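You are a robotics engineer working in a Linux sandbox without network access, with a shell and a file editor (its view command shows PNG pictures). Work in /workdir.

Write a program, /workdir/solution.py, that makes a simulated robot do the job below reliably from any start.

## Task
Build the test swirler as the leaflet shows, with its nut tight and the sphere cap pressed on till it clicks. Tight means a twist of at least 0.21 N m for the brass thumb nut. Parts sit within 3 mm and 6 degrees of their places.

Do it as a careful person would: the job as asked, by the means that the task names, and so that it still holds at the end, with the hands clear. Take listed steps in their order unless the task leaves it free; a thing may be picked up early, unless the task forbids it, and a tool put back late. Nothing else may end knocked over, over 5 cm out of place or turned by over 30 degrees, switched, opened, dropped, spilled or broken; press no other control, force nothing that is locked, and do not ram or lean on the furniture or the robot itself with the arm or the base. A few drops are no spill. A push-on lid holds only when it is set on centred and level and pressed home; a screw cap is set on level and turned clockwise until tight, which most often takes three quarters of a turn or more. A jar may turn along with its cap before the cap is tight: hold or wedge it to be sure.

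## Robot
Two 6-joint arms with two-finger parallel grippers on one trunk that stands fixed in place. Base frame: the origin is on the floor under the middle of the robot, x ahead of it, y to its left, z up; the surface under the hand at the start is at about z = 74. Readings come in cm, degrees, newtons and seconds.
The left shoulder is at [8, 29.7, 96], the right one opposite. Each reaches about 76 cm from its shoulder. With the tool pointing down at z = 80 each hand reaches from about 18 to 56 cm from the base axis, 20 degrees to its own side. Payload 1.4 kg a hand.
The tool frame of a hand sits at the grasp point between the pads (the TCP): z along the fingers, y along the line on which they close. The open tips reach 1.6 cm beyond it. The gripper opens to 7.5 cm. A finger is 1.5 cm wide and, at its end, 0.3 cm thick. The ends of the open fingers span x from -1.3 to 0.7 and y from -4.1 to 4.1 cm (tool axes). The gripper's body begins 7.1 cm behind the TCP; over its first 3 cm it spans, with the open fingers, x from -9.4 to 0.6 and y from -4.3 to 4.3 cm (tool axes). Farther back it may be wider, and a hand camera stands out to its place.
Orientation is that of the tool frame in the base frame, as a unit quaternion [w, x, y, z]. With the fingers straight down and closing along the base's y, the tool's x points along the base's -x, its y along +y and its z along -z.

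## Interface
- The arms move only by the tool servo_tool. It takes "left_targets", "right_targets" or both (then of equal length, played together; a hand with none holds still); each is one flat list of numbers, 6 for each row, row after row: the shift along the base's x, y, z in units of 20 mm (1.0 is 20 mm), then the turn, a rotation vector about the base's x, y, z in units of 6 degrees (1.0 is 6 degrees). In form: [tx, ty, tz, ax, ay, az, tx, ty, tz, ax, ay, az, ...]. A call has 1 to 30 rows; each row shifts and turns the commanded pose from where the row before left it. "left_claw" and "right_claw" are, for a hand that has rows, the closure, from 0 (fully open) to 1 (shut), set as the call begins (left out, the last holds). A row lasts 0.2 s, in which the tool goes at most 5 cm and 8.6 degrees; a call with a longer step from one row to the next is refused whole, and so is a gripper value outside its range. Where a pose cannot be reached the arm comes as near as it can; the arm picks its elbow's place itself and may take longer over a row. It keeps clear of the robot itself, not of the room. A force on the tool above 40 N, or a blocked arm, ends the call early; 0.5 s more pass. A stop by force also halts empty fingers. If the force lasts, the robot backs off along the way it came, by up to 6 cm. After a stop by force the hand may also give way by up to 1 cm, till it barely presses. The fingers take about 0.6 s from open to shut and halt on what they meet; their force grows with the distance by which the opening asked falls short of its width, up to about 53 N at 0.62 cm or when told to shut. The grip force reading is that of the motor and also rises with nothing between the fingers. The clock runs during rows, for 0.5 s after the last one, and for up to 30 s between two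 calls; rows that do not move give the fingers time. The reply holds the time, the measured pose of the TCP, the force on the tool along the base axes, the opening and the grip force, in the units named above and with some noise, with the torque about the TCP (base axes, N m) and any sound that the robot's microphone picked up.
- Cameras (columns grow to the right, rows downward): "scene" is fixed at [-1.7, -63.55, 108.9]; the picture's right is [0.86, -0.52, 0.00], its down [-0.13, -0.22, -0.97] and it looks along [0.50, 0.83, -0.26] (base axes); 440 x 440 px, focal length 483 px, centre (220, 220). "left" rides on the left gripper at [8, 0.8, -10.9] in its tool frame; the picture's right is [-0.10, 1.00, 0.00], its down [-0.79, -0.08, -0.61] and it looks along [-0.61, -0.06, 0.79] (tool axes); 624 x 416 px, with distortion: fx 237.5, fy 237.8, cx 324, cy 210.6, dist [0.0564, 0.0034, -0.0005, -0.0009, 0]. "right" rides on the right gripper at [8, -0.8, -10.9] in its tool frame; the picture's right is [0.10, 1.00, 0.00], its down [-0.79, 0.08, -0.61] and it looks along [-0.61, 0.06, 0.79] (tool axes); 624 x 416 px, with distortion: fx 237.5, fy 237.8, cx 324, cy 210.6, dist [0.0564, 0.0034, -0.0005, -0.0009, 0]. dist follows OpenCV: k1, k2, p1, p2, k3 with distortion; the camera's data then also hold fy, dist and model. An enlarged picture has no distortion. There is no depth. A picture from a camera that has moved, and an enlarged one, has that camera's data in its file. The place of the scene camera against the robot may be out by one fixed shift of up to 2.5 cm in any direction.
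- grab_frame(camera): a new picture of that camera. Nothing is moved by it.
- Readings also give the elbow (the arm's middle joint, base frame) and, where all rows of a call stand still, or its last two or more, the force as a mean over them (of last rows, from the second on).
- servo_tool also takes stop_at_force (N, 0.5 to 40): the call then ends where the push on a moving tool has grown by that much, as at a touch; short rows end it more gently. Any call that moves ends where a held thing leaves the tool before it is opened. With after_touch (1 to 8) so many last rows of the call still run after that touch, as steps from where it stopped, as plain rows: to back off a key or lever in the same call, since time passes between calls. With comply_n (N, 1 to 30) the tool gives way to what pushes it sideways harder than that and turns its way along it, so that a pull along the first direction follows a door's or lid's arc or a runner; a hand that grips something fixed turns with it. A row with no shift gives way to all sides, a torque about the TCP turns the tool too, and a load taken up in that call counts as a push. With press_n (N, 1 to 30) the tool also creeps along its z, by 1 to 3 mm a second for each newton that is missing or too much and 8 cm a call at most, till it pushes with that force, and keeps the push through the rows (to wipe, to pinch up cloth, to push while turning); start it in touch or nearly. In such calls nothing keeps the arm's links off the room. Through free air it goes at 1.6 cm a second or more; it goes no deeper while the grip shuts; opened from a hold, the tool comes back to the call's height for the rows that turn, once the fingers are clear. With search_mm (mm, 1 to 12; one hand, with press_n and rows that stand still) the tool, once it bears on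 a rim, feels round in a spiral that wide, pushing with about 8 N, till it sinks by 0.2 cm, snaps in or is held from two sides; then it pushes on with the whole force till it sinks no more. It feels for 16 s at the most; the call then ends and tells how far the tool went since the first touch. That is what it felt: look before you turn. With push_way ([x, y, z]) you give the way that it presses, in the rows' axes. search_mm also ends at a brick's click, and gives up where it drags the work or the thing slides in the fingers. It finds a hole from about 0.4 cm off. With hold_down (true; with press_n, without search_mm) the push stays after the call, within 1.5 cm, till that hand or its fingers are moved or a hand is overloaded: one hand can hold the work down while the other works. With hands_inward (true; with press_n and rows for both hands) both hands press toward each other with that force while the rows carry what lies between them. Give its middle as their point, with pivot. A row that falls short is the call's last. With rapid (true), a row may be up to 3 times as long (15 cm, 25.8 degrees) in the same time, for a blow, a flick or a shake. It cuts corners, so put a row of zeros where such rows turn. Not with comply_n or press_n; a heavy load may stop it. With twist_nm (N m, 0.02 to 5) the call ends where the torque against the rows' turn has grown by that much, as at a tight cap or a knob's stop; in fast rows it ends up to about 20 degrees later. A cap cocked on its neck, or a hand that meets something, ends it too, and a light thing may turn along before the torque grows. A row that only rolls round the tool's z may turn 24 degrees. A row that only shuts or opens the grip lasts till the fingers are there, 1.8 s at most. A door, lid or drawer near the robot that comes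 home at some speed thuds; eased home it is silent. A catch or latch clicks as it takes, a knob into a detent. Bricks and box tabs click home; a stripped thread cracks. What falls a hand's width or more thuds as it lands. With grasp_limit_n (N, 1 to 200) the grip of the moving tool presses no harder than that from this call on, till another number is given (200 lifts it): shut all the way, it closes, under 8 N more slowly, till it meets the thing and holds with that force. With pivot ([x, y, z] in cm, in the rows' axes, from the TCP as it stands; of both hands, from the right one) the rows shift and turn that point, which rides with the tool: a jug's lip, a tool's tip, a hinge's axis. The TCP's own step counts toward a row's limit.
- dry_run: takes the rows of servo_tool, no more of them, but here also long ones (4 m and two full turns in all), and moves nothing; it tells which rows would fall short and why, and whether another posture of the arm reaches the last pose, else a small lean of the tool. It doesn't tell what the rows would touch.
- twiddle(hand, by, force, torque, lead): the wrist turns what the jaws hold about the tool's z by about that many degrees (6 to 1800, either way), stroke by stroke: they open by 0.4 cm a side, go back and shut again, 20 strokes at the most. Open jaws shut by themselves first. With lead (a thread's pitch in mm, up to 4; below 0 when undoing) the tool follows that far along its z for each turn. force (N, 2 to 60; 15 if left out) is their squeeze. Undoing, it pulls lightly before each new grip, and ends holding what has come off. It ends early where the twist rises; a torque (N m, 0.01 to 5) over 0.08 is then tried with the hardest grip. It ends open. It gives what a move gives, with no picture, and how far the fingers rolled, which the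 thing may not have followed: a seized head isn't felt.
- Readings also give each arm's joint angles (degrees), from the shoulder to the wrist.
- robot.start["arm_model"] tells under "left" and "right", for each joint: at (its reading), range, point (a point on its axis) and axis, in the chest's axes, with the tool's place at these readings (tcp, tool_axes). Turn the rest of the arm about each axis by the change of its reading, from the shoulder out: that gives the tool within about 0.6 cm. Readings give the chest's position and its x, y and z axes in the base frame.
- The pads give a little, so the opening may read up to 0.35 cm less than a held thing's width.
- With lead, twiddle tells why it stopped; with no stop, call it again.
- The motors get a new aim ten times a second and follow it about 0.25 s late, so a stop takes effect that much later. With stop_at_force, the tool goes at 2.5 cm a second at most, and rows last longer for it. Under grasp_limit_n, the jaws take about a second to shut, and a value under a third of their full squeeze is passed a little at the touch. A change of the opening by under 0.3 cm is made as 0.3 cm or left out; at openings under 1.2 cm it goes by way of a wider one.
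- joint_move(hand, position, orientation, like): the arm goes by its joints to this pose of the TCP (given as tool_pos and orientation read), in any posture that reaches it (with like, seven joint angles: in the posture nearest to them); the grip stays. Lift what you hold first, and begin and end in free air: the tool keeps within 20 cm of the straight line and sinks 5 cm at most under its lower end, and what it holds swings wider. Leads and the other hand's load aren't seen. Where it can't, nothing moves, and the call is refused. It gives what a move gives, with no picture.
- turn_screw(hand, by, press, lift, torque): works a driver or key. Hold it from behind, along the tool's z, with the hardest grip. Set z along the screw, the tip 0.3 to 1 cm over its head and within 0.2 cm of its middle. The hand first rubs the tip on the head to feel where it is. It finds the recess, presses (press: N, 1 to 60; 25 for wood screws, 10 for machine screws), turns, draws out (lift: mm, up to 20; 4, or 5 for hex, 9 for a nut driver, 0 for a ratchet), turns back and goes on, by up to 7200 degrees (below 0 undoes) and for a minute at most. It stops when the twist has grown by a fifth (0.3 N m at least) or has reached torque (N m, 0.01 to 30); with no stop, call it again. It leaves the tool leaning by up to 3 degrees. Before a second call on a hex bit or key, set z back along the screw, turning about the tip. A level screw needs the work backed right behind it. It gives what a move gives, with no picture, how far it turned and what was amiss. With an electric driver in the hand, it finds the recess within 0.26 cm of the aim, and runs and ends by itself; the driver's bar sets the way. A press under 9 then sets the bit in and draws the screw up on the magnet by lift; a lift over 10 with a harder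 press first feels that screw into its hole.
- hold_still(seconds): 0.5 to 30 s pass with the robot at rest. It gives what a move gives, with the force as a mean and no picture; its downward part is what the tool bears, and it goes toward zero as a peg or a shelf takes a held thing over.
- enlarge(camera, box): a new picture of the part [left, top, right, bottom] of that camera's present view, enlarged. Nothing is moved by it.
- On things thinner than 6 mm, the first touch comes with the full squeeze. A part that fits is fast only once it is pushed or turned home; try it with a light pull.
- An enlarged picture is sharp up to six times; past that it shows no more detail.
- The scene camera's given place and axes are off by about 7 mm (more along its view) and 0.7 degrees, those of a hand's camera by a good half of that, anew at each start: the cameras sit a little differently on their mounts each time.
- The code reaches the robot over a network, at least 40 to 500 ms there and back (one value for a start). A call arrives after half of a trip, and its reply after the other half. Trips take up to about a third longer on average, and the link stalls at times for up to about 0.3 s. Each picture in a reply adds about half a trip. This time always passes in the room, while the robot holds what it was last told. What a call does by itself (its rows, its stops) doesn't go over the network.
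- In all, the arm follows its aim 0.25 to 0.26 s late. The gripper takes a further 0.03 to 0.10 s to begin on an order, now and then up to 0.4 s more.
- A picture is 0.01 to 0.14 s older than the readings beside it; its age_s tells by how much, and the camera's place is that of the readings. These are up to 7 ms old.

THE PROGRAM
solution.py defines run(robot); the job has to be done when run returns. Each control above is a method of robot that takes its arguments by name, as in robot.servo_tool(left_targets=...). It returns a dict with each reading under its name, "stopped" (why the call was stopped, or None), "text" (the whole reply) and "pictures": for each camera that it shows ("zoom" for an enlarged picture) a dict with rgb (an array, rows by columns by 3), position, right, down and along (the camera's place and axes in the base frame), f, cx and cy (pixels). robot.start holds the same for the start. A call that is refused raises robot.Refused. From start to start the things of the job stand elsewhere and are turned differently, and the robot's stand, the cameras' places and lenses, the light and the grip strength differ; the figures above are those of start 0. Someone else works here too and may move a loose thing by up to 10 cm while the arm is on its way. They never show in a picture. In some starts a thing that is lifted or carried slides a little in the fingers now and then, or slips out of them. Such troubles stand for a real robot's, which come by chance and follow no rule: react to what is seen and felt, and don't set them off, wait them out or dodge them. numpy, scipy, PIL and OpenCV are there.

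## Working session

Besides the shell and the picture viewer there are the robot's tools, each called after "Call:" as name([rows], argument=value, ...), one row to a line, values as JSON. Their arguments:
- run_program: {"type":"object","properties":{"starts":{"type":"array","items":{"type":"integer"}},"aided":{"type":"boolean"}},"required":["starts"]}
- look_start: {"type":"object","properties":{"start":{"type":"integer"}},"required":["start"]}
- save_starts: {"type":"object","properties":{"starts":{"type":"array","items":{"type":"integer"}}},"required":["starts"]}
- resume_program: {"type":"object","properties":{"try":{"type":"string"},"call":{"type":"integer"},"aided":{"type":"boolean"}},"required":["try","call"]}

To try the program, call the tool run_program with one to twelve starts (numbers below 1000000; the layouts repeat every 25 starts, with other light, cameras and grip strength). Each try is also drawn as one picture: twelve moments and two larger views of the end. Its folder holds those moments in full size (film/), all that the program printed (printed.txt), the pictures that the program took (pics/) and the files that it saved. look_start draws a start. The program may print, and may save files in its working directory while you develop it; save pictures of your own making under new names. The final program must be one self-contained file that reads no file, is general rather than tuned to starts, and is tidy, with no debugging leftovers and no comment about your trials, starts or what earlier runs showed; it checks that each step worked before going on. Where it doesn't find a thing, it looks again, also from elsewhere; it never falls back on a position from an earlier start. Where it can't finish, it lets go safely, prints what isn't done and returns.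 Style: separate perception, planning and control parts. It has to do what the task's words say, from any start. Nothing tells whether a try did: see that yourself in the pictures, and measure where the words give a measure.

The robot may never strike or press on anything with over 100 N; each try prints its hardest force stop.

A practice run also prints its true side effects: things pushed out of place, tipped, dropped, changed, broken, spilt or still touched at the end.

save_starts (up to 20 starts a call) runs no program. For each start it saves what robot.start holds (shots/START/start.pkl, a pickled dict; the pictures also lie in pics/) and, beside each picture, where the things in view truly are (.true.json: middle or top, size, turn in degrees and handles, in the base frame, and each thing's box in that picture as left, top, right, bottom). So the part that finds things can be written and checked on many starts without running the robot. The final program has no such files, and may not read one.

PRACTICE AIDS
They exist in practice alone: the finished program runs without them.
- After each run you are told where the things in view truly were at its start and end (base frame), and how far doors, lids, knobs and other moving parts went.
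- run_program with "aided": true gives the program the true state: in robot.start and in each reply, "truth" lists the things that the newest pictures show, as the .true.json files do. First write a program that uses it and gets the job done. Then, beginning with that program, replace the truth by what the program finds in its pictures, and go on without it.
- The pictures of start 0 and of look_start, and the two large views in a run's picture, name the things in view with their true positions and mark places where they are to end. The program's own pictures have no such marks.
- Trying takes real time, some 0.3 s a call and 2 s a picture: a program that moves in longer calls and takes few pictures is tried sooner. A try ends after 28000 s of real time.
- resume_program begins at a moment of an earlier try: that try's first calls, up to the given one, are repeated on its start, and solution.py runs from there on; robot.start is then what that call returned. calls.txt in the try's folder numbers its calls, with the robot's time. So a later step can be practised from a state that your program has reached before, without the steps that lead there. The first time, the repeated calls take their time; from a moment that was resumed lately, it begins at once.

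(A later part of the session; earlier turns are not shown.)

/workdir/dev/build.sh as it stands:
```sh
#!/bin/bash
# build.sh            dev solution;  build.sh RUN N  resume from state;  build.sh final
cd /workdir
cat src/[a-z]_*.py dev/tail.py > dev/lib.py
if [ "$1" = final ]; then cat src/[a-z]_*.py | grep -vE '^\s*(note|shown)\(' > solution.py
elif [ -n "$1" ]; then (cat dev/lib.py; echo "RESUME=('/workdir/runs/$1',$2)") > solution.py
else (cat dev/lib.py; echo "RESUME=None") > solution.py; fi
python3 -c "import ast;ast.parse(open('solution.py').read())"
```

```bash
cd /workdir; cat src/n_job.py src/o_scout.py src/p_job.py
```

```text
# =============================================================================
# Control: taking parts and putting them down
# =============================================================================

class Handler:
    NUDGES = ((0, 0), (0, 0), (0.22, 0), (-0.22, 0), (0, 0.2), (0, -0.2), (0.45, 0), (-0.45, 0))  # of each try at a seat
    HOME = 0.45  # a part that rests nearer than this has gone in
    THIN = 0.7  # a part that lies flatter is taken with the fingertips touching down

    def __init__(self, arms, world, planner, eyes):
        self.arms, self.world, self.planner, self.eyes = arms, world, planner, eyes

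    def outline(self, arm):
        """Points of the hand and its load in the tool's frame, their margins, and the load."""
        load = self.world.carried_by(arm)
        points = np.vstack([hand_points(arm.gap)]
                           + [apply(inv(arm.pose) @ thing.pose, thing.kind.points) for thing in load])
        return points, np.r_[HAND_MARGINS, np.zeros(len(points) - len(HAND_MARGINS))], load

    def travel(self, arm, goal):
        way = self.planner.route(arm.hand, arm.pose, goal, arm.gap, self.world.carried_by(arm))
        if way is None:
            raise Trouble('no free way for the %s arm' % arm.hand)
        if not arm.follow(way):
            raise Trouble('the %s arm was stopped on its way' % arm.hand)

    def rise(self, arm):
        """Straight up, till the hand and its load are above all that stands on the table."""
        lack = AIRSPACE[2] - lowest_point(arm.pose, self.outline(arm)[0])
        if lack > 0:
            arm.glide(self.planner.lifted(arm.hand, arm.pose, arm.pose[2, 3] + lack + 1), 1.5)

    def back_off(self, arm):
        """Takes a hand up; if it carries nothing, it first lets go of what it may have shut on."""
        if arm.squeezing and not self.world.carried_by(arm):
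            arm.strain(0)
            arm.open(max(arm.gap + Planner.LETTING_GO, 1.5))
        self.rise(arm)

    def park(self, arm):
        home = self.planner.home(arm.hand)
        if norm(difference(arm.pose, home)[:3]) > 3:
            self.travel(arm, home)

    def arm(self, hand):
        """An arm to work with; the other one gets out of its way."""
        self.park(self.arms[other_hand(hand)])
        return self.arms[hand]

    def carry(self, move):
        arm, thing = self.arm(move.transfer.hand), move.transfer.thing
        self.take(arm, thing, move.transfer.grip, move.transfer.opening)
        self.put(arm, thing, move.target)

    def put(self, arm, thing, target):
        (self.set_down if target.host is None else self.insert)(arm, thing, target)

    def reach(self, arm, thing, grip, opening):
        """Shuts the fingers on a part; gives its pose as seen, and the tool's before they shut."""
        arm.open(grip.width + opening)
        self.travel(arm, raised(thing.pose @ grip.pose, Planner.APPROACH))
        seen = self.eyes.locate(arm, thing)
        if seen is None:
            raise mislaid(thing.host or thing, 'the %s is not where it was')
        goal = seen @ grip.pose
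        arm.glide(raised(goal, Planner.APPROACH - 0.8))
        if not arm.glide(raised(goal, 0.5), 0.5, stop_at_force=12):
            raise mislaid(thing, 'the fingers met something at the %s')
        arm.glide(goal, 0.4)
        arm.settle(goal, 0.12)
        if np.ptp(apply(thing.pose, thing.kind.points)[:, 2]) < self.THIN:
            arm.glide(raised(goal, -0.45), 0.2, touching=True)
            seen = raised(seen, lowest_point(arm.pose, FINGERTIP_POINTS) - lowest_point(seen, thing.kind.points))
        before = arm.pose
        arm.shut()
        note('shut', thing.kind.name, arm.gap, grip.width, difference(goal, before)[:3], difference(goal, arm.pose))
        if abs(arm.gap + 0.12 - grip.width) > 0.3:
            raise mislaid(thing, 'the fingers missed the %s')
        return seen, before

    def take(self, arm, thing, grip, opening):
        way_out = self.planner.way_out(thing)
        seen, before = self.reach(arm, thing, grip, opening)
        if thing.host is not None:
            again = self.eyes.locate(arm, thing)
            note('again', again is not None and to_step(inv(seen) @ again))
            seen = seen if again is None else again
        self.hold(arm, thing, seen)
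        weight = sum(part.kind.weight for part in self.world.carried_by(arm))
        if weight > 2:
            arm.strain(weight)
        arm.glide(raised(before, way_out if weight < 5 else 2.5), 0.7)
        note('lifted', difference(before, arm.pose), arm.reply[arm.hand + '_ft_force'])

    @staticmethod
    def hold(arm, thing, seen):
        """The closing fingers have centred the thing between them."""
        thing.put(seen, arm)
        thing.local = shift(y=-apply(thing.local, thing.kind.middle)[1]) @ thing.local

    def best_place(self, arm, thing, target):
        place = self.planner.placing(arm.hand, thing, grip_on(arm, thing), target, -0.3)[1]
        if place is None:
            raise Trouble('no place for the %s as it is held' % thing.kind.name)
        return place

    def set_down(self, arm, thing, target):
        place = self.best_place(arm, thing, target)
        goal = place @ inv(thing.local)
        self.travel(arm, raised(goal, 2.5))
        arm.glide(raised(goal, 1.2), 0.5)
        arm.glide(raised(goal, -0.3), 0.3, touching=True)
        note('down', difference(goal, arm.pose), arm.reply[arm.hand + '_ft_force'])
        self.release(arm, thing, place, None)

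    def abandon(self, arm, thing):
        """Lowers a part onto whatever is under it and lets go."""
        arm.glide(raised(arm.pose, TABLE - lowest_point(arm.pose, self.outline(arm)[0])), 0.5, stop_at_force=8)
        self.release(arm, thing, thing.pose, None)

    def insert(self, arm, thing, target):
        short = []  # how far from home each try was held up
        for nudge in self.NUDGES:
            place = self.best_place(arm, thing, target)
            goal = self.line_up(arm, thing, target, place)
            if thing.kind is SHROUD:
                short.append(self.ease_down(arm, thing, target.host, place, goal))
            else:
                goal = shift(*apply(turn(z=heading(goal[:3, 1]) - 90), (*nudge, 0))) @ goal
                short.append(self.lower(arm, goal, target.travel))
            if short[-1] < self.HOME and (thing.kind is not CAP or self.press(arm)):
                return self.release(arm, thing, target.host.pose @ place, target.host)
            arm.glide(raised(goal, target.travel + Planner.HOVER))
            if thing.kind is PLUG and np.less(short, 1.5).sum() > 1:
                shroud = self.world.all(SHROUD)[0]
                shroud.unseat(shroud.pose, self.world.plate.middle)
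                raise Trouble('the shroud is in the way of the neck plug')
        raise Trouble('the %s does not go in' % thing.kind.name)

    def line_up(self, arm, thing, target, place):
        """Brings a part over its place; gives the tool's pose with the part home."""
        height = target.travel + Planner.HOVER
        hover = raised(target.host.pose @ place @ inv(thing.local), height + 1.5)
        for tool in itertools.islice(self.planner.peering(arm.hand, hover, arm.gap, thing, target.host), 3):
            self.travel(arm, tool)
            goal = self.sight(arm, thing, target.host, place)
            if goal is not None:
                if norm(difference(arm.pose, hover)[:2]) > 2:
                    self.travel(arm, raised(goal, height))
                return goal
        raise mislaid(target.host, 'the %s is not where it was')

    def sight(self, arm, thing, host, place):
        """The tool's pose with the part at a place in the host, as both are seen; None if the host isn't."""
        seen = self.eyes.standing(arm, host, self.eyes.close_up(arm, host, 1))
        return None if seen is None else shift(*thing.aim_off) @ seen @ place @ inv(self.eyes.held(arm, thing))

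    def ease_down(self, arm, thing, host, place, goal):
        """Like lower, for the shroud: nothing centres it, so it is aimed anew just over the vanes."""
        arm.glide(raised(goal, thing.kind.travel + 0.5))
        if arm.glide(raised(goal, SKIRT + Planner.HOVER), 0.5, stop_at_force=12):
            closer = self.sight(arm, thing, host, place)
            note('* closer', closer is not None and difference(goal, closer))
            goal = goal if closer is None else closer
            for height in (SKIRT + 0.5, SKIRT, 0.2):
                arm.glide(raised(goal, height), 0.3)
                note('eased', difference(goal, arm.pose))
            arm.settle(raised(goal, 0.2), 0.05)
            note('eased', difference(goal, arm.pose))
        return difference(goal, arm.pose)[2] - 0.1

    def lower(self, arm, goal, travel):
        """Lowers a part into the mouth of its seat and on; gives how far from home it has come to rest."""
        arm.glide(raised(goal, travel + 1.3))
        arm.glide(raised(goal, travel + 0.45), 0.4)
        arm.settle(raised(goal, travel + 0.45))
        note('mouth', difference(raised(goal, travel + 0.45), arm.pose))
        inside = raised(goal, max(travel - 1.5, -0.3))
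        arm.glide(inside, 0.25, stop_at_force=12, touching=True)
        note('in', difference(inside, arm.pose), arm.reply[arm.hand + '_ft_force'])
        if travel > 1.2 and difference(inside, arm.pose)[2] < 0.75:
            arm.glide(raised(goal, -0.3), 0.5, stop_at_force=12, touching=True)
            note('home', difference(goal, arm.pose), arm.reply[arm.hand + '_ft_force'])
        miss = difference(goal, arm.pose)
        return max(miss[2], norm(miss[:2]) - 0.2)

    @staticmethod
    def press(arm):
        """Presses ever harder until a snap is heard."""
        arm.heard = ''
        for force in range(6, 27, 3):
            if not arm.strain(-force) or 'snap' in arm.heard:
                break
        note('pressed', force, arm.heard, arm.reply[arm.hand + '_ft_force'])
        arm.strain(0)
        return 'snap' in arm.heard

    def release(self, arm, thing, place, host):
        if arm.lift:
            arm.strain(0)
        note('letting go', difference(place, thing.pose))
        arm.open(arm.gap + Planner.LETTING_GO + 0.2)
        thing.put(place, host)
        arm.glide(raised(arm.pose, Planner.APPROACH))


class Spanner:
    """Screws the nut down with the left hand, stroke by stroke."""

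    GRIP = Grip(shift(z=0.7) @ POINTING_DOWN @ shift(z=-PAD), 2.95, 0)
    NEEDED, AIMED_AT = 0.22, 0.32  # N m beyond the friction of free turning
    BEARING = 0.08  # N m at which the nut has met the collar
    LONGEST = 1.6 * 360 * (THREAD_TOP - NUT_HOME) / PITCH

    def __init__(self, handler):
        self.handler = handler
        self.twists = []  # (degrees turned, N m read)

    @property
    def turned(self):
        return self.twists[-1][0] if self.twists else 0

    def gains(self):
        """Each twist so far beyond the friction of free turning, as the mean of two readings."""
        angles, twists = np.array([(0, 0)] + self.twists).T
        free = twists[angles < self.turned - 240]
        return angles[1:], (twists[1:] + twists[:-1]) / 2 - np.clip(np.median(free) if len(free) else 1, 0, 0.15)

    def ended(self):
        """The twist is there, or it has stopped growing as the fingers slip."""
        angles, gains = self.gains()
        slack = np.r_[0, angles[gains < self.AIMED_AT / 2]][-1]
        return bool(self.twists) and (gains[-1] > self.AIMED_AT or self.turned - slack > 110
                                      or self.turned > self.LONGEST)

    def tighten(self, nut):
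        handler, arm = self.handler, self.handler.arm('left')
        stack = [nut.host] + handler.world.carried_by(nut.host)
        gap = self.GRIP.width + Planner.LETTING_GO + 0.3
        span = handler.planner.stroke(arm.hand, nut.pose @ self.GRIP.pose, gap, stack)
        if span is None or span[0] - span[1] < 50:
            raise Trouble('there is no room to turn the nut')
        first, last = span
        seen, _ = handler.reach(arm, nut, self.GRIP._replace(pose=turn(z=first) @ self.GRIP.pose), Planner.OPENING)
        axis = shift(*seen[:2, 3], seen[2, 3] - nut.local[2, 3]) @ turn(z=heading(seen[:3, 0]))

        def tool(angle):
            return axis @ shift(z=nut.local[2, 3]) @ turn(z=angle) @ self.GRIP.pose

        while True:
            self.stroke(arm, nut, tool, first, last)
            arm.strain(0)
            arm.open(gap)
            if self.ended():
                break
            arm.follow([tool(angle) for angle in np.linspace(last, first, 2 + (first - last) // 8)[1:]])
            arm.settle(tool(first), 0.12)
            arm.shut()
        arm.glide(raised(arm.pose, Planner.APPROACH))
        note('screwed', self.turned, self.gains()[1][-8:])
        reached, self.twists = self.gains()[1][-10:].max(), []
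        if reached < self.NEEDED:
            raise Trouble('the nut does not get tight')

    def stroke(self, arm, nut, tool, angle, last):
        """One clockwise stroke; once the nut bears, in short steps that press the plate down against spinning."""
        while angle > last and not self.ended():
            bearing = bool(self.twists) and self.gains()[1][-1] > self.BEARING
            step = min(12 if bearing else 48, angle - last)
            way = [tool(a) for a in np.linspace(angle, angle - step, 2 + (step - 1) // 8)[1:]]
            if not arm.follow(way, rest=3, lift=-9 if bearing else -3, touching=True):
                raise Trouble('the hand was stopped at the nut')
            angle -= step
            nut.local = raised(nut.local, -min(PITCH * step / 360, nut.local[2, 3] - NUT_HOME))
            self.twists.append((self.turned + step, arm.twist))
            note('twist', self.turned, arm.twist, arm.reply[arm.hand + '_ft_force'], arm.heard)


# =============================================================================
# Control: looking round for the things
# =============================================================================

class Scout:
    LOOKOUTS = {'left': ((34, 8), (34, 34), (60, 36), (60, 10)),
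                'right': ((34, -8), (58, -6), (56, -30), (34, -32))}
    WIDE, CLOSE = 10, 3  # radii to inspect
    WORTH_A_LOOK, SURE = 0.25, 0.36

    def __init__(self, handler):
        self.handler, self.world = handler, handler.world
        self.planner, self.eyes = handler.planner, handler.eyes

    def viewpoints(self, arm, target):
        tools = self.planner.viewpoints(arm.hand, np.array(target, float), *self.handler.outline(arm))
        if len(tools) == 0:
            raise Trouble('the %s camera cannot be brought to bear' % arm.hand)
        return tools

    def face(self, arm, target, among):
        """Brings the camera to one of the nearest viewpoints of a target."""
        tools = self.viewpoints(arm, target)[:among]
        self.handler.travel(arm, min(tools, key=lambda T: norm(difference(arm.pose, T) / [1, 1, 1, 6, 6, 6])))

    def circle(self, arm, spot, count):
        """Takes the camera round a spot, and stops at each viewpoint."""
        for tool in self.planner.spread(arm.hand, self.viewpoints(arm, spot), spot, count):
            self.handler.travel(arm, tool)
            yield

    def free_arm(self, spot):
        """An empty hand to look at a spot with, the nearer one if it can be."""
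        hand = 'left' if spot[1] > -3 else 'right'
        arm = self.handler.arm(other_hand(hand) if self.world.carried_by(self.handler.arms[hand]) else hand)
        self.handler.rise(arm)
        if arm.gap < FULL_GAP - 0.5:
            arm.open(FULL_GAP)
        return arm

    def look_round(self):
        views = []
        for arm in self.handler.arms.values():
            self.handler.rise(arm)
        for hand, spots in self.LOOKOUTS.items():
            for spot in spots:
                with suppress(Trouble):
                    arm = self.handler.arm(hand)
                    self.face(arm, (*spot, TABLE), 40)
                    views.append(self.eyes.view(arm))
        return views

    def explore(self):
        """Calibrates the arms, finds the kit, and maps what stands round it."""
        for hand in HANDS:
            arm = self.handler.arm(hand)
            for gap, doubt in ((5.5, [0.5] * 3 + [0.7] * 3), (2.8, [0.15] * 3 + [0.5] * 3)):
                arm.open(gap)
                if not any(self.eyes.fingers(arm, doubt) for _ in range(3)):
                    raise Trouble('the %s camera does not show the fingers' % hand)
            arm.open(FULL_GAP)
        for _ in range(4):
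            views = self.look_round()
            if self.find_plate(views) and all(self.calibrate(hand, views) for hand in HANDS):
                break
        else:
            raise Trouble('the back plate is not to be seen')
        self.find_kit(views)
        self.world.surroundings = self.eyes.survey(views).surroundings(self.world.things)

    def find_plate(self, views):
        plate, arm = self.world.plate, self.handler.arm('left')
        for _, place in self.eyes.survey(views).candidates(PLATE, PLATE.lies)[:3]:
            plate.put(place)
            self.face(arm, plate.middle, 30)
            if self.eyes.sight_plate(arm, rough=True, anew=True):
                return True
        plate.lose()
        return False

    def calibrate(self, hand, views):
        """Sights the plate from many postures; adds the whole views from there to the given ones."""
        arm, misses = self.handler.arm(hand), 0
        tools = self.viewpoints(arm, self.world.plate.pose[:3, 3])
        for count, tool in enumerate(self.planner.varied(hand, tools, 7)):
            self.handler.travel(arm, tool)
            misses += not self.eyes.sight_plate(arm, rough=count < 3)
            views.append(self.eyes.view(arm))
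        return misses <= 2

    def find_kit(self, views):
        """Searches the views, and then new ones, for all that is missing."""
        for attempt in range(4):
            if attempt:
                views += self.look_round()
            survey = self.eyes.survey(views[-8:] if attempt else views)
            for thing in self.world.missing():
                for place in self.candidates(survey, thing.kind, thing.kind.lies[:1], self.world.plate.middle):
                    if self.identify(thing, place) or (attempt and self.inspect(thing, place[:3, 3], self.CLOSE)):
                        break
            if not self.world.missing():
                return
        raise Trouble('not to be found: ' + ', '.join(thing.kind.name for thing in self.world.missing()))

    def candidates(self, survey, kind, lies, near):
        """The likeliest poses of a part by a survey; likelier near a point."""
        found = sorted(survey.candidates(kind, lies), key=lambda pair: norm(pair[1][:2, 3] - near[:2]) / 60 - pair[0])
        note('candidates', kind.name, [(round(float(s), 2), T[:2, 3].round().tolist()) for s, T in found])
        return [place for _, place in found if self.world.unclaimed(place[:3, 3])][:3]

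    def identify(self, thing, place, pushed=False):
        """Tells whether a thing stands at a place or, if it may have been pushed, near it."""
        arm = self.free_arm(place[:3, 3])
        self.face(arm, apply(place, thing.kind.middle), 10)
        thing.put(place)
        found = self.eyes.identify(arm, thing)
        if pushed and not found:
            self.eyes.trace(arm, thing)
            found = self.eyes.identify(arm, thing)
        if not found:
            thing.put(Thing.NOWHERE)
        return found

    def inspect(self, thing, spot, radius):
        """Looks for a part round a spot from several sides, however it lies; tells whether it is found."""
        if thing.kind not in ORDER:
            return False
        arm, spot = self.free_arm(spot), np.r_[spot[:2], max(spot[2], TABLE + 1.5)]
        clues = [self.eyes.clues(arm, spot, radius + thing.kind.reach / 2) for _ in self.circle(arm, spot, 4)]
        hunches = [T for _, T in self.world.homes(thing) if norm(T[:2, 3] - spot[:2]) < radius]
        sureness, place = Search(thing.kind, clues, self.world).near(spot, radius + 3, hunches)
        note('* inspected', thing.kind.name, spot, radius, '->', sureness, apply(place, thing.kind.middle), lean(place))
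        if radius > self.CLOSE:
            return sureness > self.WORTH_A_LOOK and self.inspect(thing, apply(place, thing.kind.middle), self.CLOSE)
        if sureness > self.SURE:
            self.world.lodge(thing, place)
        return not thing.missing

    def haunts(self, thing):
        """Spots to look for a part that has fallen or been moved, the likeliest first, with their radii."""
        last = np.r_[apply(thing.last_pose, thing.kind.middle)[:2], TABLE]
        yield last, self.WIDE
        yield apply(thing.last_pose, thing.kind.middle), self.CLOSE
        for place in self.candidates(self.eyes.survey(self.look_round()), thing.kind, thing.kind.lies, last):
            yield place[:3, 3], self.CLOSE
        for host in sorted((self.world.plate, self.world.rack), key=lambda host: norm(host.middle - last)):
            yield host.pose[:3, 3], self.WIDE
        for spot in last + ring(1.7 * self.WIDE, 0, 15)[::2, :3]:
            if self.world.surroundings.may_hold(spot):
                yield spot, self.WIDE

    def recover(self, thing):
        """Finds a thing again."""
        if thing.kind in ORDER:
            found = any(self.inspect(thing, *haunt) for haunt in self.haunts(thing))
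        else:
            found = self.identify(thing, thing.last_pose, pushed=True) or any(
                self.identify(thing, place, pushed=True) for place in self.candidates(
                    self.eyes.survey(self.look_round()), thing.kind, thing.kind.lies, thing.last_pose[:3, 3]))
        if not found:
            raise Trouble('the %s is not to be found' % thing.kind.name)

    def check(self, arm, thing):
        """Makes sure that a part is where it was put; if it isn't, it counts as loose or as missing."""
        kind, tolerance = thing.kind, 0.36 if thing.kind is SHROUD else 0.55
        if thing.host is None:
            if kind.off_balance(thing.pose) > 1 or self.eyes.standing(arm, thing) is None:
                thing.lose()
            return
        fit = kind is not SHROUD and self.eyes.seated(arm, thing)
        note('seated', fit and fit.step)
        if fit and kind.apart(thing.pose, fit.pose) < tolerance:
            return
        fits = list(filter(None, [self.eyes.seated(arm, thing) for _ in self.circle(arm, thing.middle, 4)]))
        if len(fits) < 2:
            raise mislaid(thing, 'the %s is not to be seen in its seat')
        place = thing.pose @ from_step(fused(fits, Eyes.SEAT_DOUBT, np.repeat([0.05, 0.3], 3)))
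        note('* checked', len(fits), difference(thing.pose, place), kind.apart(thing.pose, place))
        if kind.apart(thing.pose, place) > tolerance:
            thing.unseat(place, thing.middle)
            raise Trouble('the %s does not sit well' % kind.name)
        if kind is SHROUD:
            thing.put(shift(*(place - thing.pose)[:2, 3]) @ thing.pose, thing.host)


# =============================================================================
# The job
# =============================================================================

class Job:
    PATIENCE, MOST_STEPS = 20, 130  # troubles and steps before giving up

    def __init__(self, robot):
        start = robot.start
        chains = {hand: Chain(start['arm_model'][hand], np.array(start['chest position'])) for hand in HANDS}
        mounts = {hand: inv(pose_read(start, hand)) @ camera_read(start['pictures'][hand]) for hand in HANDS}
        calibration = Calibration(chains, mounts)
        self.world = World()
        self.arms = {hand: Arm(robot, hand, calibration) for hand in HANDS}
        planner = Planner(self.world, calibration)
        self.strategy = Strategy(self.world, planner)
        self.handler = Handler(self.arms, self.world, planner, Eyes(self.world, calibration))
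        self.scout, self.spanner = Scout(self.handler), Spanner(self.handler)
        self.explored = self.tight = False
        self.move = None  # the one that is under way
        self.unchecked = None  # an arm and the part that it has just put down

    def steps_left(self):
        """The leaflet's steps that are not done, in their order: a name and the part that it is about."""
        steps = [('%s put on' % kind.name, kind) for kind in ORDER if self.strategy.loose(kind)]
        if not self.tight:
            steps.insert(len(steps) - len(self.strategy.loose(CAP)), ('nut tightened', None))
        return steps

    def in_hand(self):
        return [thing for thing in self.world.things if isinstance(thing.host, Arm)]

    def advance(self):
        """Does the one thing that is due."""
        if not self.explored:
            self.scout.explore()
            self.explored = True
        elif self.world.missing():
            self.recover(self.world.missing()[0])
        elif self.unchecked:
            due, self.unchecked = self.unchecked, None
            self.scout.check(*due)
        elif self.in_hand():
            self.put_down(self.in_hand()[0])
        else:
            self.build(self.steps_left()[0][1])

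    def recover(self, thing):
        self.scout.recover(thing)
        if thing.kind is SHROUD and thing.host:
            self.unchecked = self.scout.free_arm(thing.middle), thing

    def build(self, kind):
        move = self.move = self.strategy.next_move(kind) if kind else self.strategy.settle_plate()
        if move:
            self.handler.carry(move)
            self.move, self.unchecked = None, (self.arms[move.transfer.hand], move.transfer.thing)
        elif kind:
            self.world.leeway = min(self.world.leeway + 0.8, 1.6)
            raise Trouble('no grip takes the %s to its place' % kind.name)
        else:
            self.spanner.tighten(self.world.all(NUT)[0])
            self.tight = True

    def put_down(self, thing):
        """Ends a move that was broken off, or else leaves the part where it can be taken anew."""
        arm = self.handler.arm(thing.host.hand)
        target = self.move.target if self.move else self.strategy.put_away(arm, thing)
        if target:
            self.handler.put(arm, thing, target)
        else:
            self.handler.abandon(arm, thing)
        self.move, self.unchecked = None, (arm, thing)

    def take_stock(self):
        """After a trouble: a move goes on only if its host has to be found first; else its grip is shunned."""
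        slipped = [thing for thing in self.in_hand() if not thing.host.grasp]
        for thing in slipped:
            thing.lose()
        if self.move and not (self.in_hand() and self.move.target.host in self.world.missing()):
            self.handler.planner.setbacks[self.move.transfer.key] += not slipped
            self.move = None
        for arm in self.arms.values():
            with suppress(Trouble):
                self.handler.back_off(arm)

    def work(self):
        troubles = 0
        for _ in range(self.MOST_STEPS):
            if troubles >= self.PATIENCE or not (self.steps_left() or self.unchecked):
                break
            try:
                self.advance()
            except Exception as trouble:
                note('!! TROUBLE', trouble if isinstance(trouble, Trouble) else traceback.format_exc())
                print('Trouble:', trouble)
                troubles += 1
                self.take_stock()

    def withdraw(self):
        """Leaves what the hands hold and takes them clear."""
        self.move = None
        for leave in (self.put_down, lambda thing: self.handler.abandon(thing.host, thing)):
            for thing in self.in_hand():
                with suppress(Trouble):
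                    leave(thing)
        for arm in self.arms.values():
            with suppress(Trouble):
                self.handler.rise(arm)
                self.handler.park(arm)


def run(robot):
    job = Job(robot)
    job.work()
    job.withdraw()
    left = [name for name, _ in job.steps_left()]
    print('Not done: ' + ', '.join(left) if left else 'The swirler is built.')
```

```bash
cd /workdir; dev/build.sh final; dev/brief.sh runs/031_start75 runs/031_start83 | cut -c1-330; grep -n -A14 "Traceback" runs/031_start83/notes.txt | head -40
```

```text
=== runs/031_start75

96 hub(63,17)l c1.9 w2.0 l35/35 >plate {105 * DROP at [58.41 18.13 85.11]} {108 !! TROUBLE a part has slipped out of the left hand} {123 * inspected hub [43.61 16.47 75.50] 10 -> 0.54 [50.49 16.48 76.14] 90.01} {135 * inspected hub [50.49 16.48 76.14] 3 -> 0.66 [50.45 16.52 76.25] 90.17}
135 hub(50,17)l c2.5 w2.0 l2/89 >(29,-2,0) {163 * inspected hub [32.00 26.00 75.50] 10 -> 0.68 [32.01 23.51 76.64] 0.44} {175 * inspected hub [32.01 23.51 76.64] 3 -> 0.75 [32.03 23.43 76.68] 0.35}
175 hub(32,23)l c1.3 w2.0 l25/25 >plate in0.0 h0.1 s(-0.00 -0.03 0.12 0)
194 vane(37,35)l c0.3 w0.5 l0/0 >plate in0.4 s(0.04 0.00 0.14 1)
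219 vane(41,34)l c0.4 w0.5 l0/0 >plate in0.3 s(0.10 -0.01 0.21 0)
239 vane(44,32)l c0.5 w0.5 l0/0 >plate in0.3 sNone {268 * checked 4 [0.01 -0.02 0.07 0.07 -0.52 0.08] 0.07}
268 vane(48,31)l c0.6 w0.5 l0/0 >plate in0.4 sNone {300 * checked 4 [-0.00 -0.02 0.04 -0.21 -0.27 -0.24] 0.05}
300 vane(51,37)l c0.7 w3.6 l0/0 >plate in0.4 s(0.01 -0.04 0.15 0)
318 vane(47,39)l c0.8 w3.6 l0/0 >plate {328 * DROP at [45.51 34.41 81.56]} {331 !! TROUBLE a part has slipped out of the left hand} {347 * inspected vane [41.40 15.85 75.50] 10 -> 0.23 [48.28 19.62 75.70] 58.08} {359 * inspected vane [41.40 15.85 80.67] 3 -> 0.29 [45.36 14.85 85.18] 2.23} {389 * inspected vane [50.25 21.50 75.50
437 vane(46,34)l c0.1 w3.6 l0/0 >rack in0.2 s(0.02 -0.09 0.08 0)
458 vane(48,31)l c0.8 w3.6 l0/0 >plate in0.3 s(0.02 0.03 0.09 0)
476 vane(54,36)l c1.1 w0.5 l0/0 >plate {486 * DROP at [52.95 22.27 83.98]} {489 !! TROUBLE a part has slipped out of the left hand} {505 * inspected vane [47.97 9.03 75.50] 10 -> 0.26 [38.47 1.00 75.26] 135.76} {517 * inspected vane [38.47 1.00 75.50] 3 -> 0.18 [38.55 1.44 75.97] 107.38} {529 * inspected vane [47.97 9.03 80.42] 
558 vane(25,-12)l c3.1 w0.5 l48/132 >rack {563 !! TROUBLE the vane is not where it was} {577 * inspected vane [24.85 -11.96 75.50] 10 -> 0.28 [24.55 -14.15 75.38] 91.07} {589 * inspected vane [24.55 -14.15 75.50] 3 -> 0.20 [24.55 -15.30 75.44] 96.40} {601 * inspected vane [24.85 -11.96 75.50] 3 -> 0.36 [25.43 -7.06 75.37] 85.16}
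  File "solution.py", line 2752, in work
    self.advance()
    ~~~~~~~~~~~~^^
  File "solution.py", line 2848, in f
    before(self,*a,**k); return plain(self,*a,**k)
                                ~~~~~^^^^^^^^^^^^^
  File "solution.py", line 2698, in advance
    self.recover(self.world.missing()[0])
    ~~~~~~~~~~~~^^^^^^^^^^^^^^^^^^^^^^^^^
  File "solution.py", line 2708, in recover
    self.scout.recover(thing)
    ~~~~~~~~~~~~~~~~~~^^^^^^^
  File "solution.py", line 2629, in recover
    found = any(self.inspect(thing, *haunt) for haunt in self.haunts(thing))
  File "solution.py", line 2629, in <genexpr>
    found = any(self.inspect(thing, *haunt) for haunt in self.haunts(thing))
                ~~~~~~~~~~~~^^^^^^^^^^^^^^^
  File "solution.py", line 2603, in inspect
    clues = [self.eyes.clues(arm, spot, radius + thing.kind.reach / 2) for _ in self.circle(arm, spot, 4)]
             ~~~~~~~~~~~~~~~^^^^^^^^^^^^^^^^^^^^^^^^^^^^^^^^^^^^^^^^^^
  File "solution.py", line 1193, in clues
    return Clues(arm.picture(spot + ring(radius, 0, 5)[:, :3]), self.view(arm),
                                                                ~~~~~~~~~^^^^^
  File "solution.py", line 1184, in view
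    return View(picture, arm.hand, arm.read, hidden)
  File "solution.py", line 1029, in __init__
    tones -= self._table_tone(tones)
             ~~~~~~~~~~~~~~~~^^^^^^^
  File "solution.py", line 1043, in _table_tone
    found = found[found[:, :2].sum(1) < np.percentile(found[:, :2].sum(1), 70)]
                                        ~~~~~~~~~~~~~^^^^^^^^^^^^^^^^^^^^^^^^^
    return _quantile_unchecked(
        a, q, axis, out, overwrite_input, method, keepdims, weights)
    return _ureduce(a,
                    func=_quantile_ureduce_func,
    ...<5 lines>...
                    overwrite_input=overwrite_input,
                    method=method)
    r = func(a, **kwargs)
    result = _quantile(arr,
                       quantiles=q,
    ...<2 lines>...
                       out=out,
                       weights=wgt)
    slices_having_nans = np.isnan(arr[-1, ...])
                                  ~~~^^^^^^^^^
IndexError: index -1 is out of bounds for axis 0 with size 0
 {634 * inspected vane [24.85 -11.96 75.50] 10 -> 0.13 [24.72 -15.91 74.71] 88.16} {646 * inspected vane [24.85 -11.96 75.50] 3 -> 0.17 [26.90 -8.19 74.22] 89.50} {678 * inspected vane [45.18 13.09 75.50] 10 -> 0.33 [53.03 22.07 76.10] 179.48} {690 * inspected vane [53.03 22.07 76.10] 3 -> 0.55 [52.95 22.23 76.11] 0.83}
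690 vane(53,22)l c0.3 w3.6 l0/0 >rack {694 !! TROUBLE the vane is not where it was} {708 * inspected vane [52.95 22.23 75.50] 10 -> 0.33 [41.65 16.18 76.37] 0.51} {720 * inspected vane [41.65 16.18 76.37] 3 -> 0.18 [44.27 19.85 75.27] 137.56} {732 * inspected vane [52.95 22.23 76.04] 3 -> 0.51 [52.94 22.15 76.25] 179.63}
732 vane(53,22)l c0.8 w0.5 l0/0 >rack {735 !! TROUBLE the vane is not where it was} {749 * inspected vane [52.94 22.15 75.50] 10 -> 0.46 [66.62 12.09 76.51] 69.50} {761 * inspected vane [66.62 12.09 76.51] 3 -> 0.42 [68.75 9.84 74.92] 65.75}
761 vane(44,40)l c2.0 w3.6 l0/0 >plate in0.3 sNone {790 * checked 3 [-0.04 0.02 0.09 -0.24 0.44 -0.21] 0.09}
790 vane(40,42)l c1.5 w3.6 l15/15 >rack {800 !! TROUBLE a part has slipped out of the left hand} {816 * inspected vane [39.74 41.52 75.50] 10 -> 0.44 [39.48 41.74 76.80] 21.46} {828 * inspected vane [39.48 41.74 76.80] 3 -> 0.48 [39.38 41.65 76.96] 21.31}
828 vane(39,42)l c3.6 w0.5 l52/48 >rack in1.5 in1.5 slid(0.00 -0.56 2) in0.9 slid(0.01 -1.53 2) in-0.1 sNone {880 !! TROUBLE the vane is not to be seen in its seat} {893 * inspected vane [40.06 42.50 75.50] 10 -> 0.42 [39.21 40.33 77.32] 89.86} {905 * inspected vane [39.21 40.33 77.32] 3 -> 0.50 [39.22 40.27 77.54] 90.26}
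905 vane(39,40)l c2.4 w0.5 l48/42 >rack in0.2 s(-0.00 0.00 0.11 1)
925 vane(41,34)l c0.7 w0.5 l0/0 >plate in0.4 sNone {952 * checked 2 [-0.04 -0.00 0.01 -0.20 0.55 -0.27] 0.03} {952 !! TROUBLE no grip takes the vane to its place}
952 vane(69,10)l c6.3 w0.5 l48/145 >rack {956 !! TROUBLE the vane is not where it was} {972 * inspected vane [68.75 9.84 75.50] 10 -> 0.52 [68.80 14.24 75.71] 134.25} {984 * inspected vane [68.80 14.24 75.71] 3 -> 0.30 [68.83 11.37 75.52] 102.97} {997 * inspected vane [68.75 9.84 75.50] 3 -> 0.58 [68.60 11.45 75.49] 139.30}
997 vane(69,11)l c4.5 w0.5 l39/15 >rack {1000 !! TROUBLE the vane is not where it was} {1014 * inspected vane [68.60 11.45 75.50] 10 -> 0.48 [68.23 6.12 75.67] 67.82} {1026 * inspected vane [68.23 6.12 75.67] 3 -> 0.45 [68.58 6.98 75.54] 47.44} {1026 !! TROUBLE no grip takes the vane to its place} {1026 !! TROUBLE no grip takes 
1027 ## end 2492.40 cpu 760.71
=== runs/031_start83

96 plate(50,6)l c0.9 w0.8 l15/15 >(43,10,0)
112 hub(39,31)l c1.4 w2.0 l25/25 >plate in0.2 h0.0 s(0.00 -0.03 0.05 0)
132 vane(46,30)l c0.3 w0.5 l0/0 >plate {143 * DROP at [49.46 21.60 84.57]} {146 !! TROUBLE a part has slipped out of the left hand} {162 * inspected vane [43.54 5.08 75.50] 10 -> 0.17 [40.33 14.80 77.53] 88.10} {175 * inspected vane [43.54 5.08 80.54] 3 -> 0.24 [40.54 6.53 76.46] 19.27} {205 * inspected vane [24.75 7.50 75.50] 3
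205 vane(24,10)l c2.8 w0.5 l46/138 >plate {214 !! TROUBLE the fingers missed the vane} {230 * inspected vane [24.44 9.57 75.50] 10 -> 0.50 [24.48 12.93 75.77] 85.37} {242 * inspected vane [24.48 12.93 75.77] 3 -> 0.42 [24.61 11.87 76.03] 86.20}
242 vane(25,12)l c2.6 w0.5 l32/55 >plate {250 !! TROUBLE the fingers missed the vane} {266 * inspected vane [24.41 12.38 75.50] 10 -> 0.27 [24.30 14.51 75.38] 94.03} {278 * inspected vane [24.30 14.51 75.50] 3 -> 0.20 [24.62 13.34 76.29] 176.11} {290 * inspected vane [24.41 12.38 76.03] 3 -> 0.17 [24.23 10.27 75.54] 90.25} {310 
  File "solution.py", line 2752, in work
    self.advance()
    ~~~~~~~~~~~~^^
  File "solution.py", line 2848, in f
    before(self,*a,**k); return plain(self,*a,**k)
                                ~~~~~^^^^^^^^^^^^^
  File "solution.py", line 2698, in advance
    self.recover(self.world.missing()[0])
    ~~~~~~~~~~~~^^^^^^^^^^^^^^^^^^^^^^^^^
  File "solution.py", line 2708, in recover
    self.scout.recover(thing)
    ~~~~~~~~~~~~~~~~~~^^^^^^^
  File "solution.py", line 2629, in recover
    found = any(self.inspect(thing, *haunt) for haunt in self.haunts(thing))
  File "solution.py", line 2629, in <genexpr>
    found = any(self.inspect(thing, *haunt) for haunt in self.haunts(thing))
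                ~~~~~~~~~~~~^^^^^^^^^^^^^^^
  File "solution.py", line 2603, in inspect
    clues = [self.eyes.clues(arm, spot, radius + thing.kind.reach / 2) for _ in self.circle(arm, spot, 4)]
             ~~~~~~~~~~~~~~~^^^^^^^^^^^^^^^^^^^^^^^^^^^^^^^^^^^^^^^^^^
  File "solution.py", line 1193, in clues
    return Clues(arm.picture(spot + ring(radius, 0, 5)[:, :3]), self.view(arm),
                                                                ~~~~~~~~~^^^^^
  File "solution.py", line 1184, in view
    return View(picture, arm.hand, arm.read, hidden)
  File "solution.py", line 1029, in __init__
    tones -= self._table_tone(tones)
             ~~~~~~~~~~~~~~~~^^^^^^^
  File "solution.py", line 1043, in _table_tone
    found = found[found[:, :2].sum(1) < np.percentile(found[:, :2].sum(1), 70)]
                                        ~~~~~~~~~~~~~^^^^^^^^^^^^^^^^^^^^^^^^^
    return _quantile_unchecked(
        a, q, axis, out, overwrite_input, method, keepdims, weights)
    return _ureduce(a,
                    func=_quantile_ureduce_func,
    ...<5 lines>...
                    overwrite_input=overwrite_input,
                    method=method)
    r = func(a, **kwargs)
    result = _quantile(arr,
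                       quantiles=q,
    ...<2 lines>...
                       out=out,
                       weights=wgt)
    slices_having_nans = np.isnan(arr[-1, ...])
                                  ~~~^^^^^^^^^
IndexError: index -1 is out of bounds for axis 0 with size 0
 {323 * inspected vane [24.41 12.38 75.50] 10 -> 0.37 [24.31 7.66 75.52] 90.28} {335 * inspected vane [24.31 7.66 75.52] 3 -> 0.31 [24.51 8.27 75.20] 178.70} {347 * inspected vane [24.41 12.38 76.03] 3 -> 0.45 [24.56 14.38 76.31] 176.83}
347 vane(25,14)l c0.1 w3.6 l0/0 >rack {350 !! TROUBLE the vane is not where it was} {364 * inspected vane [24.56 14.38 75.50] 10 -> 0.15 [24.66 13.74 74.95] 88.20} {376 * inspected vane [24.56 14.38 76.04] 3 -> 0.33 [25.19 18.59 76.27] 174.85} {396 !! TROUBLE Traceback (most recent call last):}
  File "solution.py", line 2752, in work
    self.advance()
    ~~~~~~~~~~~~^^
  File "solution.py", line 2848, in f
    before(self,*a,**k); return plain(self,*a,**k)
                                ~~~~~^^^^^^^^^^^^^
  File "solution.py", line 2698, in advance
    self.recover(self.world.missing()[0])
    ~~~~~~~~~~~~^^^^^^^^^^^^^^^^^^^^^^^^^
  File "solution.py", line 2708, in recover
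    self.scout.recover(thing)
    ~~~~~~~~~~~~~~~~~~^^^^^^^
  File "solution.py", line 2629, in recover
    found = any(self.inspect(thing, *haunt) for haunt in self.haunts(thing))
  File "solution.py", line 2629, in <genexpr>
    found = any(self.inspect(thing, *haunt) for haunt in self.haunts(thing))
                ~~~~~~~~~~~~^^^^^^^^^^^^^^^
  File "solution.py", line 2603, in inspect
    clues = [self.eyes.clues(arm, spot, radius + thing.kind.reach / 2) for _ in self.circle(arm, spot, 4)]
             ~~~~~~~~~~~~~~~^^^^^^^^^^^^^^^^^^^^^^^^^^^^^^^^^^^^^^^^^^
  File "solution.py", line 1193, in clues
    return Clues(arm.picture(spot + ring(radius, 0, 5)[:, :3]), self.view(arm),
                                                                ~~~~~~~~~^^^^^
  File "solution.py", line 1184, in view
    return View(picture, arm.hand, arm.read, hidden)
  File "solution.py", line 1029, in __init__
    tones -= self._table_tone(tones)
             ~~~~~~~~~~~~~~~~^^^^^^^
  File "solution.py", line 1043, in _table_tone
    found = found[found[:, :2].sum(1) < np.percentile(found[:, :2].sum(1), 70)]
                                        ~~~~~~~~~~~~~^^^^^^^^^^^^^^^^^^^^^^^^^
    return _quantile_unchecked(
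        a, q, axis, out, overwrite_input, method, keepdims, weights)
    return _ureduce(a,
                    func=_quantile_ureduce_func,
    ...<5 lines>...
                    overwrite_input=overwrite_input,
                    method=method)
    r = func(a, **kwargs)
    result = _quantile(arr,
                       quantiles=q,
    ...<2 lines>...
                       out=out,
                       weights=wgt)
    slices_having_nans = np.isnan(arr[-1, ...])
                                  ~~~^^^^^^^^^
IndexError: index -1 is out of bounds for axis 0 with size 0
 {409 * inspected vane [24.56 14.38 75.50] 10 -> 0.30 [24.30 6.77 75.28] 82.32} {421 * inspected vane [24.30 6.77 75.50] 3 -> 0.62 [24.32 11.10 75.40] 89.52}
421 vane(24,11)l c3.5 w0.5 l42/48 >plate {428 !! TROUBLE the fingers missed the vane} {444 * inspected vane [24.39 11.50 75.50] 10 -> 0.39 [24.28 13.03 75.75] 89.68} {456 * inspected vane [24.28 13.03 75.75] 3 -> 0.34 [24.49 12.71 75.55] 95.11} {468 * inspected vane [24.39 11.50 75.50] 3 -> 0.12 [24.42 14.84 76.18] 84.81} {498 *
522 vane(54,29)l c0.5 w0.5 l0/0 >plate in0.4 s(0.09 0.02 0.20 0)
543 vane(52,27)l c2.7 w3.6 l15/105 >(27,31,47)
562 vane(29,30)l c2.9 w3.6 l35/55 >rack in0.3 s(0.07 -0.03 0.03 1)
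581 vane(49,23)l c0.4 w3.6 l0/0 >plate {584 !! TROUBLE the rack is not where it was}
588 vane(45,24)l c0.4 w3.6 l0/0 >plate in0.5 s(0.03 -0.01 0.07 0)
610 vane(46,30)l c0.4 w0.5 l0/0 >plate in0.4 s(-0.06 0.04 0.17 0)
628 vane(50,30)l c0.6 w0.5 l0/0 >plate in0.4 s(0.03 0.02 0.12 1)
647 vane(49,23)l c0.7 w0.5 l0/0 >plate {650 !! TROUBLE the rack is not where it was}
654 vane(53,23)l c0.7 w0.5 l0/0 >plate {657 !! TROUBLE the rack is not where it was}
661 vane(49,23)l c1.1 w0.5 l15/15 >plate {664 !! TROUBLE the rack is not where it was}
668 vane(53,23)l c1.1 w0.5 l15/15 >plate {671 !! TROUBLE the rack is not where it was}
675 vane(57,29)l c1.3 w0.5 l0/0 >plate in1.3 in0.4 s(-0.10 -0.00 0.23 0)
709 vane(57,22)l c1.4 w0.5 l0/0 >plate in0.4 s(0.08 -0.00 0.14 0)
728 vane(49,23)l c1.6 w3.6 l0/0 >plate {731 !! TROUBLE the rack is not where it was}
735 plate(43,10)l c1.2 w0.8 l0/0 >(43,10,178)
754 vane(49,23)l c1.3 w0.5 l0/0 >plate {757 !! TROUBLE the rack is not where it was}
761 vane(53,23)l c1.3 w0.5 l0/0 >plate {764 !! TROUBLE the rack is not where it was}
768 plate(42,10)l c0.9 w0.8 l0/0 >(42,10,176)
784 plate(42,10)l c0.9 w0.8 l0/0 >(42,10,175)
800 plate(42,10)l c0.9 w0.8 l0/0 >(42,10,173)
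816 plate(42,10)l c0.9 w0.8 l0/0 >(42,10,174)
832 plate(42,10)l c0.9 w0.8 l0/0 >(42,10,174)
851 plate(42,10)l c0.9 w0.8 l0/0 >(42,10,175)
867 plate(42,10)l c0.9 w0.8 l0/0 >(42,10,174)
884 plate(42,10)l c0.8 w0.8 l0/0 >(42,10,174)
900 plate(42,10)l c0.8 w0.8 l0/0 >(42,10,175)
916 plate(42,10)l c0.9 w0.8 l0/0 >(42,10,174)
932 plate(42,10)l c0.9 w0.8 l0/0 >(42,10,175)
949 plate(42,10)l c0.9 w0.8 l0/0 >(42,10,173)
966 plate(42,10)l c0.9 w0.8 l15/15 >(42,10,174)
982 plate(42,10)l c0.9 w0.8 l0/0 >(42,10,172)
998 plate(42,10)l c0.9 w0.8 l0/0 >(42,10,172)
1014 plate(42,10)l c0.9 w0.8 l0/0 >(42,10,173)
1031 plate(42,10)l c0.9 w0.8 l0/0 >(42,10,173)
1047 plate(42,10)l c0.9 w0.8 l0/0 >(42,10,174)
1063 plate(42,10)l c0.9 w0.8 l0/0 >(42,10,173)
1079 plate(42,10)l c0.9 w0.8 l0/0 >(42,10,174)
1095 plate(42,10)l c0.8 w0.8 l0/0 >(42,10,174)
1111 plate(42,10)l c0.8 w0.8 l0/0 >(42,10,173)
1127 plate(42,9)l c0.9 w0.8 l0/0 >(42,9,173)
1143 plate(42,9)l c0.9 w0.8 l0/0 >(42,9,173)
1159 plate(42,9)l c0.9 w0.8 l15/15 >(42,9,175)
1175 plate(42,9)l c0.9 w0.8 l0/0 >(42,9,173)
1191 plate(42,10)l c0.9 w0.8 l0/0 >(42,10,173)
1207 plate(42,10)l c0.9 w0.8 l0/0 >(42,10,174)
1223 plate(42,10)l c0.9 w0.8 l0/0 >(42,10,172)
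1240 plate(42,10)l c0.8 w0.8 l0/0 >(42,10,172)
1256 plate(42,10)l c0.8 w0.8 l0/0 >(42,10,173)
1272 plate(42,10)l c0.8 w0.8 l0/0 >(42,10,174)
1288 plate(42,10)l c0.8 w0.8 l0/0 >(42,10,176)
1304 plate(42,10)l c0.8 w0.8 l0/0 >(42,10,174)
1320 plate(41,10)l c0.8 w0.8 l0/0 >(41,10,173)
1336 plate(41,10)l c0.8 w0.8 l0/0 >(41,10,174)
1352 plate(41,10)l c0.8 w0.8 l0/0 >(41,10,173)
1368 plate(41,10)l c0.8 w0.8 l0/0 >(41,10,173)
1384 plate(41,10)l c0.8 w0.8 l0/0 >(41,10,174)
1400 plate(41,10)l c0.7 w0.8 l0/0 >(41,10,174)
1416 ## end 3221.30 cpu 640.90
223:310 !! TROUBLE Traceback (most recent call last):
224-  File "solution.py", line 2752, in work
225-    self.advance()
226-    ~~~~~~~~~~~~^^
227-  File "solution.py", line 2848, in f
228-    before(self,*a,**k); return plain(self,*a,**k)
229-                                ~~~~~^^^^^^^^^^^^^
230-  File "solution.py", line 2698, in advance
231-    self.recover(self.world.missing()[0])
232-    ~~~~~~~~~~~~^^^^^^^^^^^^^^^^^^^^^^^^^
233-  File "solution.py", line 2708, in recover
234-    self.scout.recover(thing)
235-    ~~~~~~~~~~~~~~~~~~^^^^^^^
236-  File "solution.py", line 2629, in recover
237-    found = any(self.inspect(thing, *haunt) for haunt in self.haunts(thing))
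--
326:396 !! TROUBLE Traceback (most recent call last):
327-  File "solution.py", line 2752, in work
328-    self.advance()
329-    ~~~~~~~~~~~~^^
330-  File "solution.py", line 2848, in f
331-    before(self,*a,**k); return plain(self,*a,**k)
332-                                ~~~~~^^^^^^^^^^^^^
333-  File "solution.py", line 2698, in advance
334-    self.recover(self.world.missing()[0])
335-    ~~~~~~~~~~~~^^^^^^^^^^^^^^^^^^^^^^^^^
336-  File "solution.py", line 2708, in recover
337-    self.scout.recover(thing)
338-    ~~~~~~~~~~~~~~~~~~^^^^^^^
339-  File "solution.py", line 2629, in recover
340-    found = any(self.inspect(thing, *haunt) for haunt in self.haunts(thing))
```

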